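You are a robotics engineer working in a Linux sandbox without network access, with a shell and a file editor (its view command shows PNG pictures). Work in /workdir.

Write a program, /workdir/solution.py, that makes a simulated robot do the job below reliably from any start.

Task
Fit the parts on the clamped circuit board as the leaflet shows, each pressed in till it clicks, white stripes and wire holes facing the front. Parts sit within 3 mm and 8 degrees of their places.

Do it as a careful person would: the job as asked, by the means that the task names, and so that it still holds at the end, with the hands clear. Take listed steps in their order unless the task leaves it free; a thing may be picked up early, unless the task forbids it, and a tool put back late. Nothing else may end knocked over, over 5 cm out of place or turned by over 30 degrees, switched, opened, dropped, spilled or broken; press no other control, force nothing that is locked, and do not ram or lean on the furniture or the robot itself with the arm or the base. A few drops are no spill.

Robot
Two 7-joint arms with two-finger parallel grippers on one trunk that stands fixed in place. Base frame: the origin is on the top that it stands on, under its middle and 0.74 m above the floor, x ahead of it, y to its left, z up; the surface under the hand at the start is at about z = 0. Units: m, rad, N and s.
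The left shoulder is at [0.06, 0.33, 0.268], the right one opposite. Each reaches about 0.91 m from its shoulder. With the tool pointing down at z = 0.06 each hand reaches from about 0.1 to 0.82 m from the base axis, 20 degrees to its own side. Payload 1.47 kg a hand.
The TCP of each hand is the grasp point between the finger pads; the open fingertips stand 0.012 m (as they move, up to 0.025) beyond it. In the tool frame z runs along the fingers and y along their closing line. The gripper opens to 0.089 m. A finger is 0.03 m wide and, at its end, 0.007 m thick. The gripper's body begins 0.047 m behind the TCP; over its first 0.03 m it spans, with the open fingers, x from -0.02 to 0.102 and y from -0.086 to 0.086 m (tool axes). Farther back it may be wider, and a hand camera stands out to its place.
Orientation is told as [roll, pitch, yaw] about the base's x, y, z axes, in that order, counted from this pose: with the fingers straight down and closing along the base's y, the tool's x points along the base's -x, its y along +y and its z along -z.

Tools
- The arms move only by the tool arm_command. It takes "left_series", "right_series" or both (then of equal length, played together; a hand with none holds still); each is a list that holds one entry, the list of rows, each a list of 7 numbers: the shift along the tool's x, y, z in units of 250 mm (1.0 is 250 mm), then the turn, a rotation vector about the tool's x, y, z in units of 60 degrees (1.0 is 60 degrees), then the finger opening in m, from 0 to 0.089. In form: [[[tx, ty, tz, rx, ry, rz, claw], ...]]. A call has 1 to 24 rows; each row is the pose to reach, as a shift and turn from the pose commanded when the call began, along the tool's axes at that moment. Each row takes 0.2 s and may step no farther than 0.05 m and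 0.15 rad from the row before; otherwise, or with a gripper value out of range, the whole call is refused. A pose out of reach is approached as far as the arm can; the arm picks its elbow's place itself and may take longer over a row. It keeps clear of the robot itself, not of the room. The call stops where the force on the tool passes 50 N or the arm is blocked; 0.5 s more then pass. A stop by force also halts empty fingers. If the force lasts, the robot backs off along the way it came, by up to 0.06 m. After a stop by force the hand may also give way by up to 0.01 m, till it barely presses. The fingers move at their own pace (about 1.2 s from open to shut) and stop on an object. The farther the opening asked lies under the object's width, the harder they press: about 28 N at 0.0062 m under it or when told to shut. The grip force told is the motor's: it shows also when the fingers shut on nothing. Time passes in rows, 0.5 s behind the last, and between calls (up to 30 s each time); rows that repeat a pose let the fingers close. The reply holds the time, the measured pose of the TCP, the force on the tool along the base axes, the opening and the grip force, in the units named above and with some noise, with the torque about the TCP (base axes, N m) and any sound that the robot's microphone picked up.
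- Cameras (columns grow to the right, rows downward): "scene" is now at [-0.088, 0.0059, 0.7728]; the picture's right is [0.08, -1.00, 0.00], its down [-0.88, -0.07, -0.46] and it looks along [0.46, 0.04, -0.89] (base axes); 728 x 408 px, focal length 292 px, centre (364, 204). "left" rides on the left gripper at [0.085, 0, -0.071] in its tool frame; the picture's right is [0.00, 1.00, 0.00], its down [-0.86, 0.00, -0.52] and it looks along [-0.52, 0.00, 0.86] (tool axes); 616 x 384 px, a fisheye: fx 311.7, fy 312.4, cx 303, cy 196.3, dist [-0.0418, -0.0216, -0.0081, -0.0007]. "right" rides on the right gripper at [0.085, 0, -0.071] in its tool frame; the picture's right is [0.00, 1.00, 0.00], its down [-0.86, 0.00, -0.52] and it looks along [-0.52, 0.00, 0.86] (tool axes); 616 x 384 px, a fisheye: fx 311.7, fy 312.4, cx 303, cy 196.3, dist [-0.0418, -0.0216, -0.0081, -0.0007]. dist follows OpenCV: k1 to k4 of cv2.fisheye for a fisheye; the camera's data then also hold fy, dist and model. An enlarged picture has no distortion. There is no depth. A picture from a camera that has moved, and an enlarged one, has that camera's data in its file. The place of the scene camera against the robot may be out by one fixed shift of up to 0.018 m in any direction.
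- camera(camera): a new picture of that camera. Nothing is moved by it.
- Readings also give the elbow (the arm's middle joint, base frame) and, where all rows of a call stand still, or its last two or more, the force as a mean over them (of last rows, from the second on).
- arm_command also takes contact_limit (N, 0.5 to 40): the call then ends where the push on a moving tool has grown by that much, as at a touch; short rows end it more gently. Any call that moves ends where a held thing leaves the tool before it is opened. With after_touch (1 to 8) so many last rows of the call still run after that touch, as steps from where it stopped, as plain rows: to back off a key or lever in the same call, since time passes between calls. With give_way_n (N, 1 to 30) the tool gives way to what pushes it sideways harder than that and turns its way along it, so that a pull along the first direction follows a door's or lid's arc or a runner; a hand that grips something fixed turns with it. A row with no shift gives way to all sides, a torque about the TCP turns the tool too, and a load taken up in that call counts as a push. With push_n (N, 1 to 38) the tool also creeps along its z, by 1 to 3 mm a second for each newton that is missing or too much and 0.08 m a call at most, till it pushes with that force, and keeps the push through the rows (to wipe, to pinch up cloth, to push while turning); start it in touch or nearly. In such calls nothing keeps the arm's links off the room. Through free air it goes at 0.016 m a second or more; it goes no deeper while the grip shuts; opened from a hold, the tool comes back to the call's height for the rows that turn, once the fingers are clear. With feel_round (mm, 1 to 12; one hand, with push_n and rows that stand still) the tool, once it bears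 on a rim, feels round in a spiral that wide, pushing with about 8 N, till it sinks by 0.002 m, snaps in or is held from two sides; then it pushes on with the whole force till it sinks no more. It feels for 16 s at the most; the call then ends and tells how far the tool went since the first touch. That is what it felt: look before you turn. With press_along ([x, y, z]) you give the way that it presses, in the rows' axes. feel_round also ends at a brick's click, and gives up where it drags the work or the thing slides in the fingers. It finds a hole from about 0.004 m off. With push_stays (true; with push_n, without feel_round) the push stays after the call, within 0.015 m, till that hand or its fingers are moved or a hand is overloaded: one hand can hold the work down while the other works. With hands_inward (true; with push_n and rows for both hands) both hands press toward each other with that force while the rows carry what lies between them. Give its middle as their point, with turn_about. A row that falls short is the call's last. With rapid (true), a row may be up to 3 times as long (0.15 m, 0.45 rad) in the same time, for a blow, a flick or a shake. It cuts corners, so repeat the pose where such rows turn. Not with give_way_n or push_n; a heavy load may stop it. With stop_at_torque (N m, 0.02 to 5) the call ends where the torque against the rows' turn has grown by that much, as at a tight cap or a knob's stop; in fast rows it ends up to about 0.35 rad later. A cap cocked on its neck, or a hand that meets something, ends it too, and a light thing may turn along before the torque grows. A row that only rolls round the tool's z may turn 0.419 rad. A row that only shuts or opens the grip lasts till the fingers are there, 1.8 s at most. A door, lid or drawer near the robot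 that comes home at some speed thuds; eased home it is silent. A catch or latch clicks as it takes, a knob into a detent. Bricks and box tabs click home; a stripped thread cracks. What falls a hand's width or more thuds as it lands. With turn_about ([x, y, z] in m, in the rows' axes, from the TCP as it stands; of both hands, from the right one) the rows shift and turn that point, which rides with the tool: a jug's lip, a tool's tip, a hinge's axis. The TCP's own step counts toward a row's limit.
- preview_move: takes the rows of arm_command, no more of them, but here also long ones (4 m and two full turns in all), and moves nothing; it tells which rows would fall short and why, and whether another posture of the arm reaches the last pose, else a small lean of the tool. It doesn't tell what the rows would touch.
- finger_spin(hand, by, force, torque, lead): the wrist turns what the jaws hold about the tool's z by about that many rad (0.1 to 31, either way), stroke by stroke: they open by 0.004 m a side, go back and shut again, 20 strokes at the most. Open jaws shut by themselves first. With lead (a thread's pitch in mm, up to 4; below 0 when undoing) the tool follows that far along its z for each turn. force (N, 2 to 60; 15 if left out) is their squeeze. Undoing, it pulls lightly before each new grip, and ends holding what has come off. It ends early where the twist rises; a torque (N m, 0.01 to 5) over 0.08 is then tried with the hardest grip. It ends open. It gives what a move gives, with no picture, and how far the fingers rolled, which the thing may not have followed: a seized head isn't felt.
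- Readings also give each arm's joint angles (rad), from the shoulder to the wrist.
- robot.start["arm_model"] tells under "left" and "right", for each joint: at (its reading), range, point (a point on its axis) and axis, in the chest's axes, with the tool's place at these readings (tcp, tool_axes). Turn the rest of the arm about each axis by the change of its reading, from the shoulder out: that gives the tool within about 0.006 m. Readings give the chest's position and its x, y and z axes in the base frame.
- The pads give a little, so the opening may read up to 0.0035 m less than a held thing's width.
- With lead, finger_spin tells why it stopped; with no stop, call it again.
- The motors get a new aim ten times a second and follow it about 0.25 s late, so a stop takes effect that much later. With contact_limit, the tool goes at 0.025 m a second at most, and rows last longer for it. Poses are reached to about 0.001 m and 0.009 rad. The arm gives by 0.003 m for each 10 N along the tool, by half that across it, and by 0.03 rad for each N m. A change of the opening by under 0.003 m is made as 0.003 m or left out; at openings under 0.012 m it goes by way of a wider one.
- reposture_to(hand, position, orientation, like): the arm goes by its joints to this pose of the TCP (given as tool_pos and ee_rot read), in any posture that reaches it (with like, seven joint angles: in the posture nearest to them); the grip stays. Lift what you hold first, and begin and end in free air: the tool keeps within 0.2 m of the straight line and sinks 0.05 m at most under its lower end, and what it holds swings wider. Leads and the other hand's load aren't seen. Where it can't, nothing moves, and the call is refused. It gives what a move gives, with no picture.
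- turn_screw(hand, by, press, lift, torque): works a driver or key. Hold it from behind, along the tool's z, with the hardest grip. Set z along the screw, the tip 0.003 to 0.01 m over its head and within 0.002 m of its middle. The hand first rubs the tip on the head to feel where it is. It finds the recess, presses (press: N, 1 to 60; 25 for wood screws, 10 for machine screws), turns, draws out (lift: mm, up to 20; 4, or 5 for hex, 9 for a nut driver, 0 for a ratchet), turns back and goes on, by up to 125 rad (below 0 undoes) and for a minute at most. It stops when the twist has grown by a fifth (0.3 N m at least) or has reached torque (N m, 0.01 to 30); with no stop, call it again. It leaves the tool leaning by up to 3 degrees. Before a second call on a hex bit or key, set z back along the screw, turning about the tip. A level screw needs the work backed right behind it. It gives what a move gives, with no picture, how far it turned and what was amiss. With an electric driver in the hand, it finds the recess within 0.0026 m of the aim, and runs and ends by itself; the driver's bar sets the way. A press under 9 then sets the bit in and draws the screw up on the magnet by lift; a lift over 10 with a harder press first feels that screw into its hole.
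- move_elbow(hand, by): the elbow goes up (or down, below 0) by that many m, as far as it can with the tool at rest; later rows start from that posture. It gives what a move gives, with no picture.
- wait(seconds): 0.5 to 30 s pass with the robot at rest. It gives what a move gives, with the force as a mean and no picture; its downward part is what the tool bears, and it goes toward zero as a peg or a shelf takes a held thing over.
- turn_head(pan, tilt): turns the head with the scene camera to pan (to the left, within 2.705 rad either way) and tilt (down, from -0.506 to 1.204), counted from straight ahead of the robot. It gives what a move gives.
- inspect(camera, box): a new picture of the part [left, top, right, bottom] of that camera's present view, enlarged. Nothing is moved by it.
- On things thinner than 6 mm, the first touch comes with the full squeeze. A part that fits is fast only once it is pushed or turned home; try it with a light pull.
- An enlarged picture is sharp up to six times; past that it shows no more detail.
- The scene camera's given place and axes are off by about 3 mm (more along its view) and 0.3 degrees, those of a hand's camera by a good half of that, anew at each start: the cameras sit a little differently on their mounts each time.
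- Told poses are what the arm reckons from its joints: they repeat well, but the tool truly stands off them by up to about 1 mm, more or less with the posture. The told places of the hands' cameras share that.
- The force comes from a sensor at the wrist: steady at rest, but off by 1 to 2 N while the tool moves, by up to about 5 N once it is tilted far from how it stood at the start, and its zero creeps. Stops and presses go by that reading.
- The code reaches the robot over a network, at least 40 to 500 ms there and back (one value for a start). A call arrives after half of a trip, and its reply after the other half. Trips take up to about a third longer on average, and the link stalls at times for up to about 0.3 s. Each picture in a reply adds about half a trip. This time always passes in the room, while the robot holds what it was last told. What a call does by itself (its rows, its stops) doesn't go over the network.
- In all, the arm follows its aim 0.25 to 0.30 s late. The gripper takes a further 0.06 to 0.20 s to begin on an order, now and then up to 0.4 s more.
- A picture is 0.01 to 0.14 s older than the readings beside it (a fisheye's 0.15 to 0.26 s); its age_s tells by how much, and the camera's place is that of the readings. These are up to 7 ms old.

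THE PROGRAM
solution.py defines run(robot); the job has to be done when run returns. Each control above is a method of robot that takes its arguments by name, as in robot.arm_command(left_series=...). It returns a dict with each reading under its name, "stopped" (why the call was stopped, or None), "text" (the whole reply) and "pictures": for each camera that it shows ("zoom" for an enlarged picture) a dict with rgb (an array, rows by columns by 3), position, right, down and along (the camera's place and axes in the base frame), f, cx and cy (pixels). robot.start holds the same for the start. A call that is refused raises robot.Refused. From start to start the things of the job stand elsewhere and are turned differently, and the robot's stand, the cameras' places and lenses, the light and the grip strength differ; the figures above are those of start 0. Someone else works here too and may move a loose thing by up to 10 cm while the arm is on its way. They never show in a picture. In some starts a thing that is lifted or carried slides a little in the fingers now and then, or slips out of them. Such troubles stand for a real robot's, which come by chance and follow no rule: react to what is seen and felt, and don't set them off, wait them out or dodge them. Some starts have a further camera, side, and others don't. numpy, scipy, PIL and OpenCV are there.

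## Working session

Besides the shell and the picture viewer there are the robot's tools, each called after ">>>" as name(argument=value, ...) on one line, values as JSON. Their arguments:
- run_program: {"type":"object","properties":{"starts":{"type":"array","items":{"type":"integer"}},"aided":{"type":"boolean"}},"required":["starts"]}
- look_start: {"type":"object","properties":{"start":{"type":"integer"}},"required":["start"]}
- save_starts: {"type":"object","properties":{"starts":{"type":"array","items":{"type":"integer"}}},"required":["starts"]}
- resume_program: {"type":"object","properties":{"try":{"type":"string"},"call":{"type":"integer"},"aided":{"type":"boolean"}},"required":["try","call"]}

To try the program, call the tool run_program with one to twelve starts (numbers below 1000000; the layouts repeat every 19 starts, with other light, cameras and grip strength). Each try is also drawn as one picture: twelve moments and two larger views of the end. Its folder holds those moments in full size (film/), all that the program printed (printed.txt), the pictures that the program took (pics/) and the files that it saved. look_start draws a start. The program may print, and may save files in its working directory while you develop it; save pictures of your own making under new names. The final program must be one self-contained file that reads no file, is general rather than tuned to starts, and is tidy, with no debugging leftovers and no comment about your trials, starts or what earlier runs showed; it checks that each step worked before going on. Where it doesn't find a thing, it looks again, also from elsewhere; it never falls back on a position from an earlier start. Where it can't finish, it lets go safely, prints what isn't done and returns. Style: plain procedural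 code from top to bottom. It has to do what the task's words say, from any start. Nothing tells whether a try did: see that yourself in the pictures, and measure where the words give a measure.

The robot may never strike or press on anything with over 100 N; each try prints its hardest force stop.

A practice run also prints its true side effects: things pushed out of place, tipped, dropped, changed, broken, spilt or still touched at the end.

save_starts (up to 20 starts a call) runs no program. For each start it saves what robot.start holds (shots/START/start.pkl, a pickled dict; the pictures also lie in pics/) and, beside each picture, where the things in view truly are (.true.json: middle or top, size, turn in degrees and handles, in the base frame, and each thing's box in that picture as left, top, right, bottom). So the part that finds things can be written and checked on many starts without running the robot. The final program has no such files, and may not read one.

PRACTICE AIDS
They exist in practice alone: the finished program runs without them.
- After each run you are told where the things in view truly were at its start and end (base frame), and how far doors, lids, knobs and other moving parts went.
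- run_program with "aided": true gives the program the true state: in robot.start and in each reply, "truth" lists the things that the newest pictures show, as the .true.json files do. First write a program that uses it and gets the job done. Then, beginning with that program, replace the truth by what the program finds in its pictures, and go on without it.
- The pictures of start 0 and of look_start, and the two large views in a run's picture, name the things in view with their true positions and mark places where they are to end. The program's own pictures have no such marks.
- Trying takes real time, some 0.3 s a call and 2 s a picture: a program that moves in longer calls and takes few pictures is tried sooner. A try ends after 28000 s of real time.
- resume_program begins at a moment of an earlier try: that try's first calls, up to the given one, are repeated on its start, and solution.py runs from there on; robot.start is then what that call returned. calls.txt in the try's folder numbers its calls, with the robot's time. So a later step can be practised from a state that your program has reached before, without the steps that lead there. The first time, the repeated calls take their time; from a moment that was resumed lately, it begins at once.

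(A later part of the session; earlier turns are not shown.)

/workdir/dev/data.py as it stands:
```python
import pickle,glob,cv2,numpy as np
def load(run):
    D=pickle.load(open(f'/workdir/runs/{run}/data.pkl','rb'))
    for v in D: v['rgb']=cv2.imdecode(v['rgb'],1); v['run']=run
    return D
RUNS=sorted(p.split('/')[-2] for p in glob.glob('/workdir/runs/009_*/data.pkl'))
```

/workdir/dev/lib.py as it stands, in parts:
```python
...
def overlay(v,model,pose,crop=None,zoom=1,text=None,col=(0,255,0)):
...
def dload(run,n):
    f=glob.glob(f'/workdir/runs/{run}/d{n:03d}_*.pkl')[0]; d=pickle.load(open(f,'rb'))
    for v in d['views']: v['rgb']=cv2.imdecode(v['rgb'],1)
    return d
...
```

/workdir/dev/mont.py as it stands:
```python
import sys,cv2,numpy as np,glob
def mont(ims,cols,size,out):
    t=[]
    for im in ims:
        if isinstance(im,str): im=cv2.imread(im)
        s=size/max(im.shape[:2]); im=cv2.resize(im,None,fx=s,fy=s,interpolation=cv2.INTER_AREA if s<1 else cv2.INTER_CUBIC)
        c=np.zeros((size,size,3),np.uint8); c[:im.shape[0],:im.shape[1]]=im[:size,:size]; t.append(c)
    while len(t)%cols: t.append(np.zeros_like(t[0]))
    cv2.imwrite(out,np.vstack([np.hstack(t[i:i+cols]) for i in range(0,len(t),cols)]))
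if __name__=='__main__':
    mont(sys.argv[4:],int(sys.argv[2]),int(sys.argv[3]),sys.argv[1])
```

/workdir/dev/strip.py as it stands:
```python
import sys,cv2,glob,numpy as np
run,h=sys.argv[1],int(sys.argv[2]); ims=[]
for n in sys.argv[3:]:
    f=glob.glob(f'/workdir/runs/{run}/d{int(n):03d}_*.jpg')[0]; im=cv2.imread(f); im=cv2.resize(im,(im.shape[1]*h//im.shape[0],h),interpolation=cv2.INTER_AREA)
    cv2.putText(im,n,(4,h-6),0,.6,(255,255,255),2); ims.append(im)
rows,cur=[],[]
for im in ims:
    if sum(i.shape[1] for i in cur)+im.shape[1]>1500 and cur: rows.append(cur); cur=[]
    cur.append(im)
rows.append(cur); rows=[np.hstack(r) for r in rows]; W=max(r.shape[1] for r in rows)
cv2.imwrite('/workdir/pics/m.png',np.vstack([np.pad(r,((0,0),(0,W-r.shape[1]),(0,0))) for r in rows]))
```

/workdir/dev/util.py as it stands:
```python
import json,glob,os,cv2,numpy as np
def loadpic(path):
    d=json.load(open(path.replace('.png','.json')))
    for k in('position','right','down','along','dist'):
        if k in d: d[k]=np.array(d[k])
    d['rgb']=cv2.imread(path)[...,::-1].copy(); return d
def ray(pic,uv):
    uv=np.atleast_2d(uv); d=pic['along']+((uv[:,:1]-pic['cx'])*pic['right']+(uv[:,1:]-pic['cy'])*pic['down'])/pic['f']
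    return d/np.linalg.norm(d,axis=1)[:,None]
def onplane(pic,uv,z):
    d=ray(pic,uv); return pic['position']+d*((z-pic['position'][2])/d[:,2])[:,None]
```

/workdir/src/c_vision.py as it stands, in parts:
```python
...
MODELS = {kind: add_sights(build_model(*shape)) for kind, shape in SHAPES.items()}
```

View /workdir/pics/m.png

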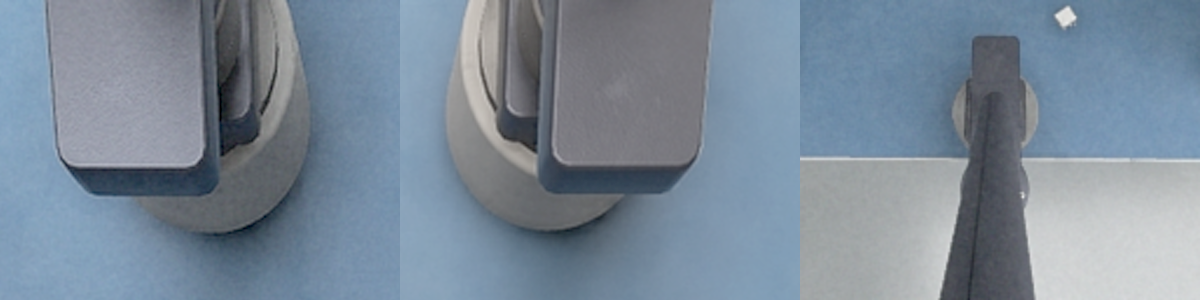

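```bash
cd /workdir && cat > dev/story.py <<'E'
import sys,re,glob
for run in sorted(glob.glob(f'/workdir/runs/{sys.argv[1]}')):
    L=open(run+'/log.txt').read().split('\n'); parts=[]; 
    for i,l in enumerate(L):
        w=l.split()
        if len(w)<2 or not w[0].isdigit(): continue
        t=w[1]
        if t=='=====': parts.append([f"{w[2]}:{w[3][:4]}@{w[0]}"]); continue
        if not parts: continue
        p=parts[-1]
        if t=='examine': p.append('e' if '-> None' in l else 'E'+re.search(r'-> \D+ (-?\d+)',l)[1])
        elif t=='map': p.append('MAP')
        elif t=='plan': m=re.search(r"'role': '(\w+)', 'hand': '(\w)",l); p.append(m[1][:3]+m[2].upper()+('!' if "'stuck': True" in l else '') if m else 'NOPLAN')
        elif t=='close' and (abs(float(re.findall(r'-?[\d.]+',l.split('[')[-1])[-1]))>3): p.append('short')
        elif t=='grip' and not float(w[-3])-.004<float(w[-2])<float(w[-3])+.0025: p.append('badgrip')
        elif t=='depth': p.append(f'd{float(w[-1]):.1f}')
        elif t=='hop': p.append('h'+w[2])
        elif t=='step' and w[-1]=='True': p.append('CLICK')
        elif t=='felt' and ('snap' in l or 'click' in l): p.append('fCLICK')
        elif t in('LOST','refused','rocked'): p.append(t)
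        elif t=='put': p.append('put')
        elif t=='no': p.append('no'+w[2])
        elif t=='in': p.append('i'+w[5][:-2])
    print('##',run.split('_start')[1])
    for p in parts:
        s=' '.join(p)
        if len(sys.argv)>2 or not re.fullmatch(r'\S+ (e |E-?\d+ )*(any\w put (e |E\d+ )*)?(foo|top)\w (i\d+ )+d\S+ h0 CLICK',s): print('  ',re.sub(r'( e){3,}',lambda m:f' e*{len(m[0])//2}',s))
E
python dev/story.py '038*'
```

```text
## 58
   0:main@31 E73 anyL put E55 fooR i58 noway put MAP E87 fooR i64 put MAP E131 fooL i107 i75 i74 d-0.9 h0 CLICK
   6:ring@581 E41 fooL i75 i14 d4.7 i33 LOST noway MAP E33 topL i22 d-0.3 h0 CLICK
   7:tran@695 noway e e E33 fooR e noway e E7 MAP E39 anyR E2 MAP E109 anyR put E58 fooR i15 i-6 i-5 d0.7 h0 i5 htips CLICK
   8:tran@912 E140 topR i133 d0.8 h0 i158 i139 d-3.3 h2 i137 i139 d-3.2 h3 put E144 topR i128 d0.7 h0 i153 i146 d0.7 h2 CLICK
   9:bulk@1079 E84 fooR i67
## 60
   5:outp@356 E76 anyL put E72 anyL put E76 fooL i47 i37 i38 d-1.1 h0 CLICK
   6:ring@452 E65 fooL i82 i18 d-0.8 h0 i17 d-0.3 h2 CLICK
   8:tran@582 E134 topR i159 d0.3 h0 i163 i159 d-0.2 h2 CLICK
## 61
   1:outp@90 E65 fooR i38 LOST MAP E74 fooR i36 i47 d1.1 h0 CLICK
   3:film@260 E95 anyR put E102 fooR i71 LOST noway MAP E99 anyL put E91 fooL i70 i73 i73 d-2.2 h0 CLICK
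   6:ring@622 e*9 MAP E74 anyL put E44 topL i29 i30 d-5.3 i27 i28 d-5.2 i30 i30 d-4.5 put E83 fooL noway LOST MAP E3 e MAP E25 anyL E17 MAP e*6 MAP e e E17 e e MAP e MAP e MAP e E21 e E16 e*3
## 62
   0:main@30 E72 anyR noway put MAP E61 anyR put E56 anyR put E60 fooR i56 put E75 anyR put E73 fooR i58 put E78 fooL i53 i71 i68 d0.0 h0 CLICK
   2:dimm@333 E87 anyR put E81 fooR refused i51 put E74 fooR i47 i21 d0.7 h0 CLICK
   3:film@445 e E85 anyL put E94 fooR i77 LOST noway MAP E62 fooR i72 i66 d-0.4 h0 CLICK
   7:tran@801 E49 anyR E50 anyR E55 anyR E53 fooR E60 anyR E60 anyR E50 fooR E61 fooL E45 anyR E-9 MAP E6 E120 fooL i50 i16 i15 d-1.7 h0 CLICK
   10:bulk@1128 e E103 fooL
## 63
   0:main@29 E90 fooR LOST MAP E125 fooR i119 i83 i84 d-1.6 h0 CLICK
   5:outp@409 E71 anyR put E72 anyR put E61 fooR i35 i22 d-0.3 h0 CLICK
   6:ring@506 E72 fooL LOST MAP E74 fooL i81 noway LOST MAP E71 fooL i70 i16 d5.2 i23 d0.3 h2
   10:bulk@820 e MAP e*3 E100 fooL i76 i81 i83 d-1.5 h0 CLICK
## 64
   6:ring@395 E84 anyR put E94 fooR i78 i28 i27 d-1.8 h0 i25 d-0.5 h2 CLICK
   7:tran@494 E109 fooL i59 i19 i21 d-1.1 h0 i17 d-0.5 h2 CLICK
   8:tran@569 E141 topR i159 d0.1 h0 i172 i163 d-4.6 i162 i163 d-4.3 put E148 topL i147 d0.0 h0 i154 d-4.5 i152 i155 d-4.6 put E157 topL i149 d0.2 h0 i158 i155 d-0.9 h2 i156 d-1.9 h3 put E155 topL i171 d0.1 h0 CLICK
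   10:bulk@929 E65 topL! rocked rocked rocked rocked i-6 i8 i17 d-9.3 i22 i13 i-12 d30.1 i-17 i29 i29 d10.3 put E54 anyL put E99 fooL i81 i70 d0.2 h0 CLICK
## 66
   8:tran@554 E162 topR i141 d1.5 h0 i159 i147 d-3.3 h2 i154 i153 d-2.9 h3 put E138 topL i144 i141 d-3.8 h0 CLICK
## 67
   5:outp@329 e e MAP e e E61 anyR put E66 fooL i24 i50 d0.2 h0 CLICK
   7:tran@536 E10 E40 fooR E11 MAP E51 fooR E10 MAP E98 anyL put E120 fooL noway LOST MAP E123 fooL refused i57 i23 i32 d-1.0 h0 CLICK
   9:bulk@800 E95 fooR i77 LOST MAP E91 fooR i76 i77 i78 d-2.1 h0 CLICK
## 69
   3:film@273 E99 anyL badgrip e MAP E94 fooR i73 i69 i72 d-2.5 h0 CLICK
   6:ring@485 e E67 anyR put E66 fooR i78 i31 i30 d-4.7 i26 d0.2 h2 CLICK
## 70
   5:outp@306 E74 anyR put E75 anyR put E76 fooR i35 i28 d0.3 h0 CLICK
   8:tran@516 E139 anyR put E165 anyR put E161 topR i180 d0.2 h0 CLICK
   10:bulk@659 E107 fooR i76 i82 i78 d-1.1 h0 i70 htips MAP E35 anyR e MAP e MAP e E124 fooR i90 i73 d0.3 h0 CLICK
## 73
   1:outp@90 E71 anyR put E80 fooR refused i41 i45 d1.3 h0 CLICK
   6:ring@467 E60 NOPLAN e*6 MAP E1 e e MAP E53 anyL put E79 fooR i82 i31 i28 d-2.6 h0 i32 i32 d-4.4 i34 i32 d-3.8 h3 CLICK
   7:tran@707 E115 fooR i78 i11 i14 d-1.2 h0 i9 d-0.5 h2 CLICK
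   8:tran@784 E160 topR i150 d0.5 h0 i157 d-5.3 i157 i158 d-5.0 put E152 topR i153 d0.2 h0 i153 d-5.1 i152 i155 d-0.2 h3 CLICK
## 75
   7:tran@461 E100 anyR put E133 fooR i77 i17 i18 d-1.0 h0 i12 d-0.4 h2 CLICK
   8:tran@559 E162 anyR put E150 topR i155 d0.4 h0 i165 d-4.4 i167 i164 d-4.0 put E148 topL i151 d0.9 h0 i157 d-4.2 i156 i159 d-4.0 h3 CLICK
```

```bash
cd /workdir && ./lg 038_start64 | sed -n '/===== 8 /,/===== 9 /p' | grep -v "slipped\|skewed\|^ \[\|close in\|load\|examine\|plan" | cut -c1-130 | head -62; python dev/strip.py 038_start64 480 $(./lg 038_start64 | sed -n '/===== 8 /,/===== 9 /p' | grep "in hand" | head -3 | awk '{print substr($4,2)+0}')
```

```text
569 ===== 8 transformer t 947.8 wall 1293
581 last look d045 right 154.0 [ 0.5 -0.5 -0. ] [-0.2 -0.2 -0.4]
584 grip right transformer 0.038 0.038 27.5
592 rolled 159 156
592 in hand d046 right 159.0 [-1. 0. 0.9] [-0. -1.4 0. ]
592 aim 3 [-0.987 -0.215 -0. ]
594 step [-0. 0.1 7.3] [0.4 0.3 7.5] [-0.2 -0.3 -0.1] False
595 step [-0.2 -0.1 5.3] [0.5 0.3 6.1] [-0.7 -0.2 2.4] False
596 step [-0.9 -0.5 3.3] [0.4 0.3 6.1] [ 0. -1.1 5. ] False
597 depth transformer 0.123
599 hop 0 [ 0.1 0.1 10.9]
600 step [0. 0. 8.9] [-0.3 0.1 9.3] [ 0.1 0.3 -0.5] False
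601 step [ 0.2 -0. 6.9] [-0.1 0.2 7.5] [ 0. 0.5 -0.1] False
602 step [ 0.3 -0.1 4.9] [-0.2 -0. 6.4] [-0.6 -0.4 2.8] False
603 step [-0.3 -0.5 2.9] [-0.1 0.1 6.4] [-0.5 -1.4 6.6] False
604 step [-0.9 -1.2 0.9] [-0. 0.1 6.4] [-1.9 -1.4 10.6] False
605 step [-1.8 -1.8 -1.1] [-0. -0.1 6.3] [-1.7 -0.8 13.9] False
606 step [-2.6 -2.3 -3.1] [ 0.2 -0. 6. ] [-1. -1.4 16.6] False
607 step [-3.3 -2.9 -5.1] [0.4 0.2 5.5] [ 0.1 0.2 17.4] False
608 step [-3.8 -3.2 -7.1] [0.6 0.2 5.3] [-0.4 -1.1 21.5] False
609 step [-4.4 -3.7 -9.1] [0.5 0.2 5.3] [-0.7 -0.2 25. ] False
610 step [ -5. -4.1 -11.1] [0.5 0.2 5. ] [-2.6 -1.6 29.2] False
611 step [ -6. -4.8 -13.1] [0.5 0.1 3.7] [-1.1 -0.1 28.4] False
612 step [ -6.8 -5.1 -15.1] [ 0.4 -0.1 1.6] [ 0.9 0.2 26.9] False
613 step [ -7.1 -5.4 -17.1] [ 0.2 -0.3 0.3] [ 0.4 1.4 28.1] False
614 step [ -7.5 -5.5 -19.1] [ 0.1 -0. -3.4] [ 2.1 2.3 26.1] False
617 rolled 172 167
617 in hand d047 right 172.0 [ 0.2 -0.2 -8.6] [-0.1 -3.7 0. ]
621 rolled 163 158
621 in hand d048 right 163.0 [-0.1 -0.1 -0.1] [-0. -0.3 0. ]
621 aim 3 [-0.896 -0.005 -0. ]
623 step [-0.3 0. 7.7] [0.1 0.4 8.4] [ 0.5 0.3 -0.7] False
624 step [-0.3 -0.2 5.7] [0.2 0.2 6.3] [ 0.2 0.4 -0.8] False
625 step [-0.5 -0.3 3.7] [0.5 0.2 4.2] [ 1.2 0.3 -0.1] False
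626 step [-0.8 -0.5 1.7] [0.9 0. 2.7] [ 3.9 0.8 -0.4] False
627 step [-1.3 -0.5 -0.3] [0.9 0. 1.5] [4.8 0.1 1.4] False
628 step [-1.9 -0.5 -2.3] [1. 0.1 1.4] [ 3.4 -1.1 5.2] False
629 depth transformer -4.612
634 rolled 162 160
634 in hand d049 right 162.0 [-3.4 0.1 4. ] [-0. -0.1 0. ]
634 aim 3 [-0.657 -0.098 -0. ]
637 rolled 163 159
637 in hand d050 right 163.0 [-0.3 -0. 0.1] [-0. 0. 0.]
637 aim 3 [-0.891 -0.151 -0. ]
639 step [ 0.2 -0.2 7.3] [-0.4 -0.5 7. ] [ 0. 0.2 -0.3] False
640 step [0.5 0.1 5.3] [-0.1 0. 5.7] [ 0.3 0.3 -0.4] False
641 step [0.5 0.1 3.3] [1. 0.1 4.1] [2.1 0.1 0.8] False
642 step [-0.1 0.1 1.3] [0.8 0. 2. ] [3.4 0.5 0.3] False
643 step [-0.5 0.1 -0.7] [0.8 0.1 1.7] [ 3.9 -0.3 3.2] False
644 depth transformer -4.304
651 put down right [ 0.24 -0.096 0.026]
667 last look d052 left 147.0 [ 0.2 0.5 -0. ] [ 0.3 -0. 0.3]
670 grip left transformer 0.038 0.038 26.7
676 rolled 147 147
676 in hand d053 left 147.0 [-0.9 0.1 0.8] [ 0.1 -1.4 -0. ]
676 aim 3 [-0.841 -0.138 -0. ]
678 step [-0.1 0.1 7.8] [0.7 0.3 7.7] [-0.3 -0.2 0.2] False
679 step [-0.5 -0.1 5.8] [0.6 0.2 6.2] [ 1.4 -0.1 1.3] False
680 step [-0.9 -0.2 3.8] [0.7 0.1 6. ] [2.2 0.5 3.7] False
681 depth transformer 0.005
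683 hop 0 [-0.2 0.3 11.5]
684 step [-0.1 0.1 9.5] [-0.4 0.2 9. ] [0. 0.1 0.3] False
```

View /workdir/pics/m.png

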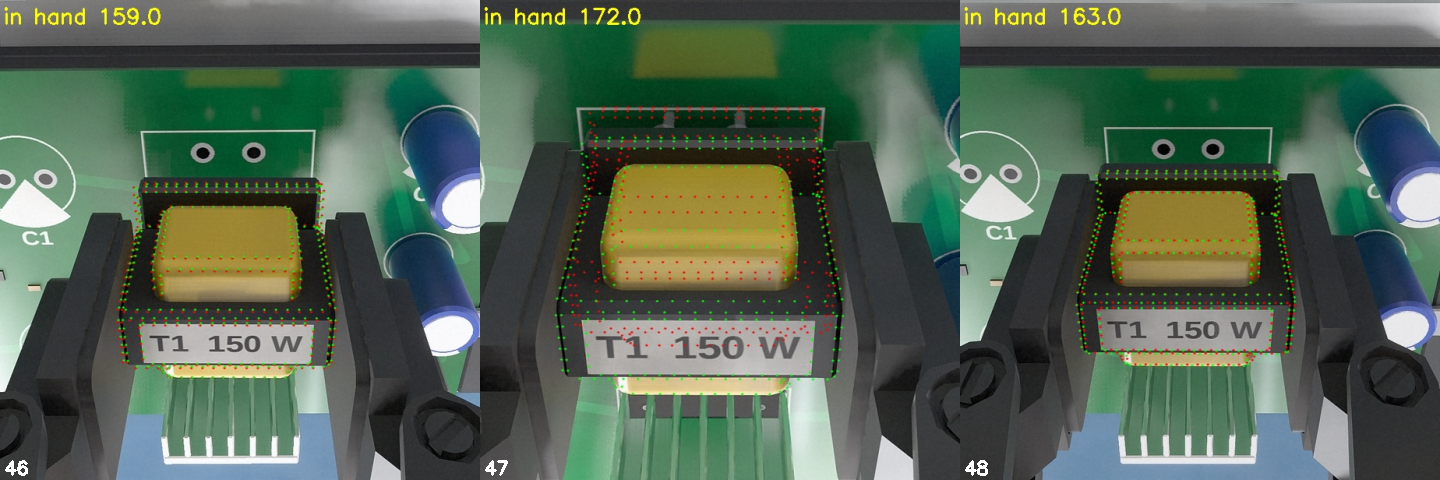

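```bash
cd /workdir && cat > dev/offs.py <<'E'
from lib import *
import re,collections
R=collections.defaultdict(list)
num=lambda s:np.array(s.split(),float)
for run in sorted(glob.glob(f'/workdir/runs/{sys.argv[1]}')):
    steps=[];d=None;hop=None
    for l in open(run+'/log.txt'):
        w=l.split()
        if len(w)<2: continue
        if w[1]=='in': dn=int(w[3][1:]); sc=w[5]; hand=w[4]
        if w[1]=='aim': aim=num(re.findall(r'\[(.*?)\]',l)[0]); cnt=w[2]
        if w[1]=='depth': d=float(w[-1]); kind=' '.join(w[2:-1]); steps=[]
        if w[1]=='hop': hop=w[2]; steps=[]; felt=np.zeros(3)
        if w[1]=='felt': felt=num(re.findall(r'\[(.*?)\]',l)[-1])
        if w[1]=='step':
            a,o,f=[num(s) for s in re.findall(r'\[(.*?)\]',l)]; steps.append((a,o,f))
            if w[-1]=='True' and hop!='tips':
                D=dload(run.split('/')[-1],dn); T=D['views'][0]['tool']; ins=[s for s in steps if s[1][2]<4.5] or steps[-1:]
                o=ins[0][1]+felt+0.15*ins[0][2]
                R[kind].append(f"{run[-2:]}{hand[0]} x{np.sign(T[1][0,0]):+.0f} i{sc[:-2]} n{cnt} aim{aim[0]:+.1f} d{d:+.1f} h{hop} off({o[0]:+.1f},{o[1]:+.1f}) F({ins[0][2][0]:+.1f},{ins[0][2][1]:+.1f})")
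for k,v in R.items():
    if len(sys.argv)<3 or k in sys.argv[2]:
        print(k)
        for s in v: print('   ',s)
E
export OMP_NUM_THREADS=1 OPENBLAS_NUM_THREADS=1; cd dev; python offs.py '038*' "transformer ring choke transistor cooler film capacitor"; cat ../src/c_xboard.py ../src/f_calib.py
```

```text
film capacitor
    58r x-1 i69 n4 aim+0.6 d-1.8 h0 off(-0.4,-0.3) F(-0.7,+0.5)
    60l x-1 i69 n4 aim+0.7 d-2.0 h0 off(-0.2,+0.2) F(+0.6,-0.7)
    61r x-1 i73 n4 aim+0.4 d-2.2 h0 off(-0.5,-0.4) F(-0.9,+0.6)
    62l x-1 i66 n4 aim-0.5 d-0.4 h0 off(-0.4,-0.1) F(-0.1,+0.8)
    63l x-1 i74 n4 aim-0.4 d-2.2 h0 off(-0.1,+0.4) F(-1.4,+0.7)
    64r x-1 i71 n4 aim-0.1 d-1.7 h0 off(-0.2,+0.1) F(+0.0,+0.5)
    66r x-1 i60 n4 aim+0.5 d+1.0 h0 off(+0.0,-0.2) F(+0.2,+0.8)
    67l x-1 i68 n4 aim+0.2 d-2.8 h0 off(-0.9,+0.1) F(-1.2,+0.3)
    69l x-1 i72 n4 aim-0.3 d-2.5 h0 off(-0.9,-0.3) F(+0.1,-1.0)
    70l x-1 i64 n4 aim+0.2 d+0.2 h0 off(-0.1,-0.2) F(+0.2,+0.6)
    73l x-1 i69 n4 aim-0.8 d-3.0 h0 off(-1.0,-0.3) F(-1.7,-0.9)
    75l x-1 i66 n4 aim-1.1 d-2.0 h0 off(-0.3,+0.1) F(-0.2,+0.3)
ring choke
    58l x+1 i22 n3 aim-0.0 d-0.3 h0 off(+0.0,+0.0) F(+0.1,+0.1)
    60r x-1 i17 n4 aim+0.6 d-0.3 h2 off(-4.0,+0.0) F(-1.7,-1.9)
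    62r x-1 i22 n4 aim-0.2 d+1.3 h0 off(-0.0,-0.1) F(+0.4,+1.3)
    64l x-1 i25 n4 aim+0.0 d-0.5 h2 off(+2.1,+0.1) F(-1.2,+1.0)
    66l x-1 i22 n4 aim+0.9 d+2.7 h0 off(+0.4,+0.2) F(+2.0,+0.8)
    67r x-1 i13 n6 aim+0.5 d+0.9 h0 off(-0.9,-0.4) F(+0.6,+0.9)
    69l x-1 i26 n3 aim-0.4 d+0.2 h2 off(+0.4,-0.3) F(-2.3,+0.9)
    70r x-1 i23 n4 aim+0.5 d+0.9 h0 off(-0.3,+0.1) F(-2.3,-0.8)
    73l x-1 i32 n4 aim-0.9 d-3.8 h3 off(+1.6,+0.1) F(-1.5,+1.3)
    75l x-1 i32 n6 aim-0.9 d-3.8 h0 off(-0.8,-0.3) F(-1.6,-1.3)
transformer
    58r x+1 i146 n3 aim-0.7 d+0.7 h2 off(-2.5,+0.4) F(-0.8,-1.0)
    60r x-1 i159 n4 aim+0.2 d-0.2 h2 off(+2.3,-0.1) F(-1.2,-0.4)
    62r x-1 i173 n3 aim-0.7 d+0.6 h0 off(-0.5,+1.1) F(-0.4,+3.0)
    63r x+1 i165 n3 aim-0.5 d+0.6 h0 off(-0.4,+1.2) F(+0.4,+2.7)
    64l x+1 i171 n1 aim-0.4 d+0.1 h0 off(-0.1,-1.1) F(-0.3,-1.9)
    66l x+1 i141 n3 aim-0.0 d-3.8 h0 off(+1.2,+0.0) F(+0.4,+0.8)
    67r x+1 i163 n1 aim+0.1 d+0.4 h0 off(+0.1,-1.0) F(+0.3,-2.5)
    69r x-1 i174 n1 aim+0.0 d+0.6 h0 off(-0.1,-1.3) F(-1.3,-4.0)
    70r x-1 i180 n2 aim+0.2 d+0.2 h0 off(-0.7,+1.2) F(+0.0,+3.4)
    73r x+1 i155 n3 aim-1.3 d-0.2 h3 off(-1.9,+0.3) F(-0.9,-1.2)
    75l x+1 i159 n3 aim-2.0 d-4.0 h3 off(+1.2,+0.3) F(+2.3,-1.7)
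transistor cooler
    60l x-1 i12 n4 aim+0.7 d-1.4 h0 off(-0.2,+0.2) F(+0.8,-0.6)
    62r x-1 i15 n6 aim-0.2 d-1.7 h0 off(-0.5,+0.4) F(-1.3,+1.7)
    63l x-1 i8 n7 aim-0.3 d-0.0 h0 off(-1.0,+0.4) F(+0.2,-0.2)
    64r x-1 i17 n7 aim-0.2 d-0.5 h2 off(-2.0,+0.4) F(-1.6,-1.5)
    66r x-1 i16 n6 aim+0.4 d-1.9 h0 off(+0.1,+0.2) F(+1.1,+0.2)
    67r x-1 i32 n6 aim+0.5 d-1.0 h0 off(-0.8,-0.5) F(-1.3,+1.4)
    69l x-1 i34 n7 aim-0.5 d-0.8 h0 off(-0.8,-0.3) F(-1.7,+0.5)
    70r x-1 i16 n6 aim+0.2 d-1.9 h0 off(-0.0,-0.3) F(-0.2,-0.2)
    73l x-1 i9 n5 aim-1.3 d-0.5 h2 off(-1.2,-0.2) F(-1.3,+2.1)
    75l x-1 i12 n4 aim-0.8 d-0.4 h2 off(-2.1,+0.6) F(-1.2,+1.9)


# ---------------------------------------------------------------- finding the board

def flatten(view, pose, half, pitch):
    """The picture as it lies in a pose's x-y plane, within half sizes (mm), at so many mm a pixel."""
    x, y = np.meshgrid(np.arange(-half[0], half[0] + pitch / 2, pitch), np.arange(-half[1], half[1] + pitch / 2, pitch))
    pixels = project(view, place(pose, np.stack([x, y, 0 * x], -1) * MM))
    return sample(view["rgb"], pixels), in_picture(view, pixels)


def peak_near(scores, middle, reach):
    """Place (column, row; interpolated) and height of the highest score within a reach of a pixel."""
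    low = np.round(middle).astype(int) - reach
    patch = scores[low[1]:low[1] + 2 * reach + 1, low[0]:low[0] + 2 * reach + 1]
    row, column = np.add(np.unravel_index(patch[1:-1, 1:-1].argmax(), (2 * reach - 1,) * 2), 1)
    before, after = patch[[row, row - 1], [column - 1, column]], patch[[row, row + 1], [column + 1, column]]
    fine = 0.5 * (after - before) / np.maximum(2 * patch[row, column] - before - after, 1e-6)
    return low + (column, row) + np.clip(fine, -1, 1), patch[row, column]


def find_rings(view, board, holes, reach, yaws=(0.0,)):
    """The holes whose solder rings show, and their pixels; the board may be off by a reach (mm)."""
    pitch = 0.25 if reach < 10 else 0.5
    half = np.array([125, 65]) + reach
    flat, inside = flatten(view, board, half, pitch)
    grid = np.arange(-3.5, 3.6, pitch)
    radius = np.hypot(grid, grid[:, None])
    ring = (np.clip(2 * (radius - 1.2), 0, 1) * np.clip(2 * (3.05 - radius), 0, 1)).astype(np.float32)
    scores = cv2.matchTemplate(flat[..., 0].astype(np.float32), ring, cv2.TM_CCOEFF_NORMED)
    scores = np.pad(scores, len(grid) // 2) * cv2.erode(inside.astype(np.uint8), np.ones(ring.shape, np.uint8))
    broad, span = np.maximum(cv2.dilate(scores, np.ones((3, 3), np.uint8)), 0) ** 2, int(reach / pitch)
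    best = -1, None
    for yaw in yaws:
        spots = np.round(((holes @ turn(UP * yaw).T)[:, :2] / MM + half) / pitch).astype(int)
        total = sum(broad[y - span:y + span + 1, x - span:x + span + 1] for x, y in spots)
        if total.max() > best[0]:
            best = total.max(), spots - span + np.unravel_index(total.argmax(), total.shape)[::-1]
    peaks = [peak_near(scores, spot, int(1.5 / pitch) + 1) for spot in best[1]]
    good = np.array([height > 0.65 for _, height in peaks])
    found = np.array([(*(spot * pitch - half), 0) for spot, _ in peaks]) * MM
    return holes[good], project(view, place(board, found[good]))


def fit_board(view, board, holes, pixels, hold):
    """The level board pose that puts holes at their pixels; hold ties its x, y, z and yaw to the given pose."""
    def posed(change):
        return board[0] + change[:3] * MM, turn(UP * change[3] / 100) @ board[1]

    def misses(change):
        points = place(posed(change), holes)
        scale = np.linalg.norm(points - view["at"], axis=1, keepdims=True) / view["f"] / MM
        return np.concatenate([((project(view, points) - pixels) * scale).ravel(), change * hold])

    fit = least_squares(misses, np.zeros(4), loss="soft_l1", f_scale=0.15)
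    return posed(fit.x), int((np.hypot(*fit.fun[:-4].reshape(-1, 2).T) < 0.5).sum())


# ---------------------------------------------------------------- finding a hand camera's true place

def finger_model(width):
    """Shape of the fingers' ends in the tool frame."""
    tip, solids = finger_reach(width) / MM, []
    for side, (half, end, inner, outer, corner) in itertools.product((1, -1), ((14.6, -1, 0, 2, 2.4), (15.9, -0.3, 2, 6.85, 3))):
        solids.append(("black", np.array([
            (flank * (half - corner + corner * np.sin(angle)), side * (width / 2 / MM + y), z + way * corner * (np.cos(angle) - 1))
            for flank in (1, -1) for y in (inner, outer) for angle in np.radians([0, 30, 60, 90])
            for z, way in ((tip + end, 1), (tip - 38, -1))])))
    model = build_model(solids)
    x, y, z = model["edges"][:, :3].T / MM
    model["edges"] = model["edges"][(z > tip - 25) & ~((x > 0) & (np.abs(y) > width / 2 / MM + 5) & (z < tip - 8))]
    return model


def find_mount(views):
    """The place of a hand's camera in the tool frame, judged by the fingers in its pictures."""
    model = finger_model(views[0]["width"])
    views = [dict(view, at=place(invert(view["tool"]), view["at"]), axes=view["tool"][1].T @ view["axes"]) for view in views]
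    hold = np.diag([0, 0, 0, 1e3, 1e3, 1e3])

    def strength(pose):
        edges = visible_edges(model, views[0]["at"] - pose[0])
        return sum(find_edges(view, pose, edges, 0.4 * MM)[3] @ edges[2] for view in views)

    starts = np.array(list(itertools.product((-4, 0, 4), repeat=3))) * MM
    pose = max((refine(model, (start, np.eye(3)), views, (2.5, 1.2, 0.6), hold) for start in starts), key=strength)
    return views[0]["at"] - pose[0]
```

```bash
cd /workdir && cat src/c_vision.py | sed -n '60,296p'
```

```text
def refine(model, pose, views, reaches, hold=None):
    """Move a pose till the model's edges lie on those in the views.

    hold is a 6 x 6 stiffness (shift, then turn about the model's middle) that ties it to where it began.
    """
    start = pose
    for reach in reaches:
        sights = [visible_edges(model, place(invert(pose), view["at"])) for view in views]
        for _ in range(3):
            middle = place(pose, model["middle"])
            normal, pull = np.diag([0.02] * 3 + [2e-5] * 3), np.zeros(6)
            for view, edges in zip(views, sights):
                points, across, offset, strength = find_edges(view, pose, edges, reach * MM)
                rows = np.hstack([across, np.cross(points - middle, across)])
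                weighted = rows.T * strength * edges[2]
                normal, pull = normal + weighted @ rows, pull + weighted @ offset
            if hold is not None:
                back = np.concatenate([place(start, model["middle"]) - middle, turn_between(pose[1], start[1])])
                normal, pull = normal + hold, pull + hold @ back
            step = np.linalg.solve(normal, pull)
            pose = middle + step[:3] + turn(step[3:]) @ (pose[0] - middle), turn(step[3:]) @ pose[1]
    return pose


# ---------------------------------------------------------------- colours

def tones(rgb):
    """Blueness, greenness and brightness of each pixel, on a logarithmic scale."""
    red, green, blue = np.moveaxis(np.log(rgb.astype(np.float32) + 12), -1, 0)
    return np.stack([blue - red, green - (red + blue) / 2, (red + green + blue) / 3], -1)


def mat_tone(rgb, known=None):
    """The tone of the blue mat in a picture: the cluster nearest to a known tone, else the bluest one."""
    values = tones(cv2.resize(rgb, None, fx=0.125, fy=0.125, interpolation=cv2.INTER_AREA)).reshape(-1, 3)
    if known is None:
        values = values[values[:, 1] < 0.25]
        known = np.median(values[values[:, 0] > np.percentile(values[:, 0], 75)], 0)
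    for _ in range(2):
        near = np.hypot(values[:, 0] - known[0], 1.5 * (values[:, 1] - known[1])) < 0.12
        if near.mean() > 0.1:
            known = np.median(values[near], 0)
    return known


def ramp(values, zero, one):
    return np.clip((values - zero) / (one - zero), 0, 1)


def colours(view):
    """How much (0 to 1) each pixel looks like each colour, judged against the mat's tone."""
    blue, green, light = np.moveaxis(tones(view["rgb"]) - view["mat"].astype(np.float32), -1, 0)
    warm, lemon = ramp(blue, -0.75, -0.95), ramp(green + 0.21 + 0.22 * blue, -0.04, 0.04)
    plain = (1 - warm) * ramp(blue, -0.12, -0.3) * ramp(green, -0.16, -0.1) * ramp(green, 0.14, 0.06)
    return {"orange": warm * (1 - lemon), "yellow": warm * lemon, "plain": plain, "light": light,
            "blue": ramp(blue, 0.05, 0.25) * ramp(green, -0.03, -0.09),
            "green": (1 - warm) * ramp(green, 0.08, 0.2),
            "red": warm * ramp(green, -0.3, -0.6), "brown": warm * ramp(green, -0.15, -0.05),
            "pink": ramp(green, -0.1, -0.15) * ramp(blue, -0.4, -0.5) * ramp(blue, -1.0, -0.88),
            "rosy": ramp(green, -0.07, -0.13) * ramp(blue, -0.1, -0.25) * ramp(blue, -1.5, -1.2),
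            "mat": ramp(np.abs(blue), 0.25, 0.12) * ramp(np.abs(green), 0.1, 0.05)}


def paint_evidence(view):
    """For each of the PAINTS, the evidence per mm2 that each pixel gives for it."""
    seen = colours(view)
    plain, light = seen["plain"], seen["light"]
    dark = ramp(light, -0.4, -0.8)
    ink = ramp(cv2.dilate(light, np.ones((7, 7), np.uint8)) - light, 0.1, 0.4)
    match = {"orange": seen["orange"], "yellow": seen["yellow"], "blue": seen["blue"],
             "coil": np.maximum(seen["orange"] + 0.7 * seen["green"], 0.7 * dark),
             "black": np.maximum(0.9 * plain * ramp(light, 0.35, -0.1), 0.75 * dark),
             "grey": 0.9 * plain * ramp(light, 0.9, 0.5) * (1 - 0.3 * dark),
             "white": 0.95 * plain * (0.5 + 0.5 * ramp(light, -0.5, 0.5)),
             "metal": np.maximum(0.85 * plain * ramp(light, -0.5, 0.1), 0.3)}
    layers = {paint: 0.11 * (value - 0.65) for paint, value in match.items()}
    layers.update(pin=0.5 * (plain * ramp(light, -0.6, 0) - 0.4), hole=0.15 * (2 * plain * ramp(light, 0, -0.5) - 1),
                  ink=ink - 0.25, blank=-0.8 * ink, any=0 * ink)
    return np.array([layers[paint] for paint in PAINTS])


# ---------------------------------------------------------------- searching for a part's pose

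PITCH, SPAN, WINDOW, SLANTS = 1.25, 22, 11, 8


def spread_axes(count, rolls):
    """Directions spread evenly over the sphere, and the rotations that look along them."""
    height, around = np.linspace(-1, 1, 2 * count + 1)[1::2], np.arange(count) * np.pi * (3 - 5 ** 0.5)
    directions = np.stack([np.sqrt(1 - height ** 2) * np.cos(around), np.sqrt(1 - height ** 2) * np.sin(around), height], 1)
    return directions, np.array([turn(UP * roll) @ axes_from(UP, direction).T for direction in directions
                                 for roll in np.arange(rolls) * 2 * np.pi / rolls])


DIRECTIONS, ATTITUDES = spread_axes(200, 28)


def add_sights(model):
    """Store for each of the DIRECTIONS a fixed number of the samples that are seen from there."""
    sights = []
    for direction in DIRECTIONS:
        eye = model["middle"] + 0.19 * direction
        sight = []
        for samples, count in ((visible_edges(model, eye), 80), (visible_faces(model, eye), 40)):
            total = np.cumsum(samples[2])
            chosen = np.searchsorted(total, (np.arange(count) + 0.5) / count * total[-1])
            sight += [samples[0][chosen] - model["middle"], samples[1][chosen], total[-1] / count]
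        sights.append(sight)
    model["sights"] = [np.array(column) for column in zip(*sights)]
    return model


def crop(view, point, pitch, half):
    """The view that a camera in the same place would have, aimed at a point, at so many mm a pixel."""
    axes = axes_from(view["axes"][:, 0], point - view["at"])
    focal = np.linalg.norm(point - view["at"]) / MM / pitch
    x, y = np.meshgrid(np.arange(-half, half + 1), np.arange(-half, half + 1))
    pixels = project(view, view["at"] + np.stack([x, y, focal + 0 * x], -1) @ axes.T)
    source = cv2.GaussianBlur(view["rgb"], (0, 0), max(0.3, 0.4 * view["f"] / focal))
    return {"rgb": sample(source, pixels), "inside": in_picture(view, pixels), "at": view["at"], "axes": axes,
            "f": focal, "centre": np.array([half, half]), "mat": view["mat"]}


def evidence_table(view, point):
    """For each kind of sample and each place round a point, its evidence at all shifts of the search window."""
    half = SPAN + WINDOW
    fine, coarse = crop(view, point, PITCH / 3, 3 * half + 1), crop(view, point, PITCH, half)
    slope_y, slope_x = np.gradient(shades(fine, 0.8), axis=(0, 1))
    layers = []
    for angle in np.arange(SLANTS) * np.pi / SLANTS:
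        rise = 2 * np.linalg.norm(np.cos(angle) * slope_y - np.sin(angle) * slope_x, axis=2)
        skew = 2 * np.linalg.norm(np.cos(angle) * slope_x + np.sin(angle) * slope_y, axis=2)
        clean = np.maximum(rise - 1.5 * skew, 0)
        strength = cv2.GaussianBlur((clean ** 2 / (clean ** 2 + (0.09 + 0.25 * rise) ** 2)).astype(np.float32), (0, 0), 0.7)
        layers.append(cv2.GaussianBlur(cv2.dilate(strength, np.ones((3, 3), np.uint8)), (0, 0), 1.2)[1::3, 1::3])
    layers = np.array(layers)
    paints = [cv2.blur(layer, (3, 3))[1::3, 1::3] for layer in paint_evidence(fine)]
    layers = np.concatenate([layers - 0.7 * layers.mean(0) - 0.12, paints]) * coarse["inside"]
    windows = np.lib.stride_tricks.sliding_window_view(layers.astype(np.float32), (2 * WINDOW + 1,) * 2, (1, 2))
    return coarse, windows.reshape(-1, (2 * WINDOW + 1) ** 2)


def shift_scores(model, attitudes, point, view, table):
    """The evidence for each attitude of a model at each shift of the search window."""
    nearest = ((unit(view["at"] - point) @ attitudes) @ DIRECTIONS.T).argmax(1)
    spots, along, length, patches, paints, area = (column[nearest] for column in model["sights"])
    pixels = project(view, point + np.concatenate([spots, patches], 1) @ attitudes.transpose(0, 2, 1))
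    along = along @ attitudes.transpose(0, 2, 1) @ view["axes"]
    slants = np.round(np.arctan2(along[..., 1], along[..., 0]) / np.pi * SLANTS).astype(int) % SLANTS
    x, y = np.moveaxis(np.clip(np.round(pixels - WINDOW).astype(int), 0, 2 * SPAN), -1, 0)
    rows = (np.hstack([slants, SLANTS + paints]) * (2 * SPAN + 1) + y) * (2 * SPAN + 1) + x
    weights = np.hstack([length[:, None] + 0 * slants, area[:, None] + 0 * paints]).astype(np.float32)
    firsts = np.arange(len(rows) + 1) * rows.shape[1]
    return csr_matrix((weights.ravel(), rows.ravel(), firsts), (len(rows), len(table))) @ table


def rough_poses(model, point, tables, solids, count):
    """The likeliest distinct poses of a model that rests on or against the solid boxes, near a point."""
    maps = [np.vstack([shift_scores(model, some, point, *table) for some in np.split(ATTITUDES, 8)]) for table in tables]
    likely = np.argsort(-sum(scores.max(1) for scores in maps))[:500]
    attitudes, steps = ATTITUDES[likely], np.arange(-WINDOW, WINDOW + 1) * PITCH
    spots = point + np.array(list(itertools.product(steps, steps, np.arange(-7, 21, 1.5)))) * MM
    spots = spots[box_distance(spots, solids) > 0.002]
    if len(spots) < 500:
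        return []
    shifts = [np.round(project(view, spots) - SPAN).astype(int) for view, _ in tables]
    seen = np.all([((shift >= 0) & (shift <= 2 * WINDOW)).all(1) for shift in shifts], 0)
    scores = sum(scores[likely][:, shift[seen] @ (1, 2 * WINDOW + 1)] for scores, shift in zip(maps, shifts))
    spots = spots[seen]
    lowest = ((model["corners"] - model["middle"]) @ attitudes[:, 2].T).min(0)
    gap = np.add(lowest[:, None] / MM, spots[:, 2] / MM, dtype=np.float32)
    floor = float(point[2] / MM - 12)
    scores -= 0.4 * np.maximum(gap - floor, 0) + np.float32(1e3) * ((gap < -4) | (gap > floor + 30))
    where, best = scores.argmax(1), scores.max(1)
    poses = []
    for _ in range(count):
        k = best.argmax()
        poses.append((spots[where[k]] - attitudes[k] @ model["middle"], attitudes[k]))
        best[(attitudes * attitudes[k]).sum((1, 2)) > 1 + 2 * np.cos(0.45)] -= 1e3
    return poses


def evidence(model, pose, views):
    """How well a pose explains the edges and the colours, as a mean over the views."""
    total = 0.0
    for view in views:
        eye = place(invert(pose), view["at"])
        edges = visible_edges(model, eye)
        points, _, _, strength = find_edges(view, pose, edges, 0.45 * MM)
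        weight = edges[2] * in_picture(view, project(view, points))
        points, paints, areas = visible_faces(model, eye)
        if "paints" not in view:
            view["paints"] = crop(view, place(pose, model["middle"]), 0.4, 150)
            view["paints"]["layers"] = paint_evidence(view["paints"]) * view["paints"]["inside"]
        x, y = np.clip(np.round(project(view["paints"], place(pose, points))).astype(int), 0, 300).T
        total += (strength - 0.25) @ weight + view["paints"]["layers"][paints, y, x] @ areas
    return total / len(views)


def look_alikes(model, pose):
    """The poses in which a part has nearly the same outline."""
    middle = UP * model["top"] / 2
    if model["round"]:
        turns = [turn([flip, 0, 0]) @ turn(UP * roll) for flip in (0, np.pi) for roll in np.arange(10) * np.pi / 5]
    else:
        turns = [turn([0, tip, 0]) @ turn(UP * roll) for tip in np.arange(4) * np.pi / 2 for roll in (0, np.pi)]
    return [compose(pose, (middle - rotation @ middle, rotation)) for rotation in turns]


def best_fit(model, poses, views, reaches, hold=None, solids=()):
    """Refine each pose; returns (evidence, pose) of the best. Sinking into a solid box or standing on its head counts against it."""
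    fits = []
    for pose in poses:
        pose = refine(model, pose, views, reaches, hold)
        depths = -box_distance(place(pose, np.vstack([model["middle"], model["corners"]])), solids) / MM
        doubt = 6 * max(0, depths.max() - 3.5) + 200 * (depths[0] > 0) + 6 * (pose[1][2, 2] < -0.9)
        fits.append((evidence(model, pose, views) - doubt, pose))
    return max(fits, key=lambda fit: fit[0], default=(-np.inf, None))


def locate(kinds, views, point, solids):
    """The likeliest of some kinds of part near a point, as (evidence, pose, kind)."""
    for view in views:
        view.pop("paints", None)
    tables = [evidence_table(view, point) for view in views]
    fits = {kind: best_fit(MODELS[kind], rough_poses(MODELS[kind], point, tables, solids, 10), views, (2, 1.2, 0.6), None, solids)
            for kind in kinds}
    debug("fits", {k: round(max(v[0], -99)) for k, v in fits.items()})
    kind = max(fits, key=lambda name: fits[name][0])
    if fits[kind][0] < 0:
        return -np.inf, None, None
    return *best_fit(MODELS[kind], look_alikes(MODELS[kind], fits[kind][1]), views, (1.2, 0.6, 0.4), None, solids), kind


MODELS = {kind: add_sights(build_model(*shape)) for kind, shape in SHAPES.items()}
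```

```bash
cd /workdir && cat > dev/t1.py <<'E'
from lib import *
ims=[]
for run,n in (('038_start61',65),('038_start61',72),('038_start61',64)):
    d=dload(run,n); v=d['views'][0]; pose=d['start']
    ims.append(cv2.resize(overlay(dict(v,rgb=v['rgb']),MODELS['ring choke'],pose,crop=21,zoom=3),(500,500)))
cv2.imwrite('/workdir/pics/m.png',np.hstack(ims))
E
cd dev; python t1.py
```

```text
(no output)
```

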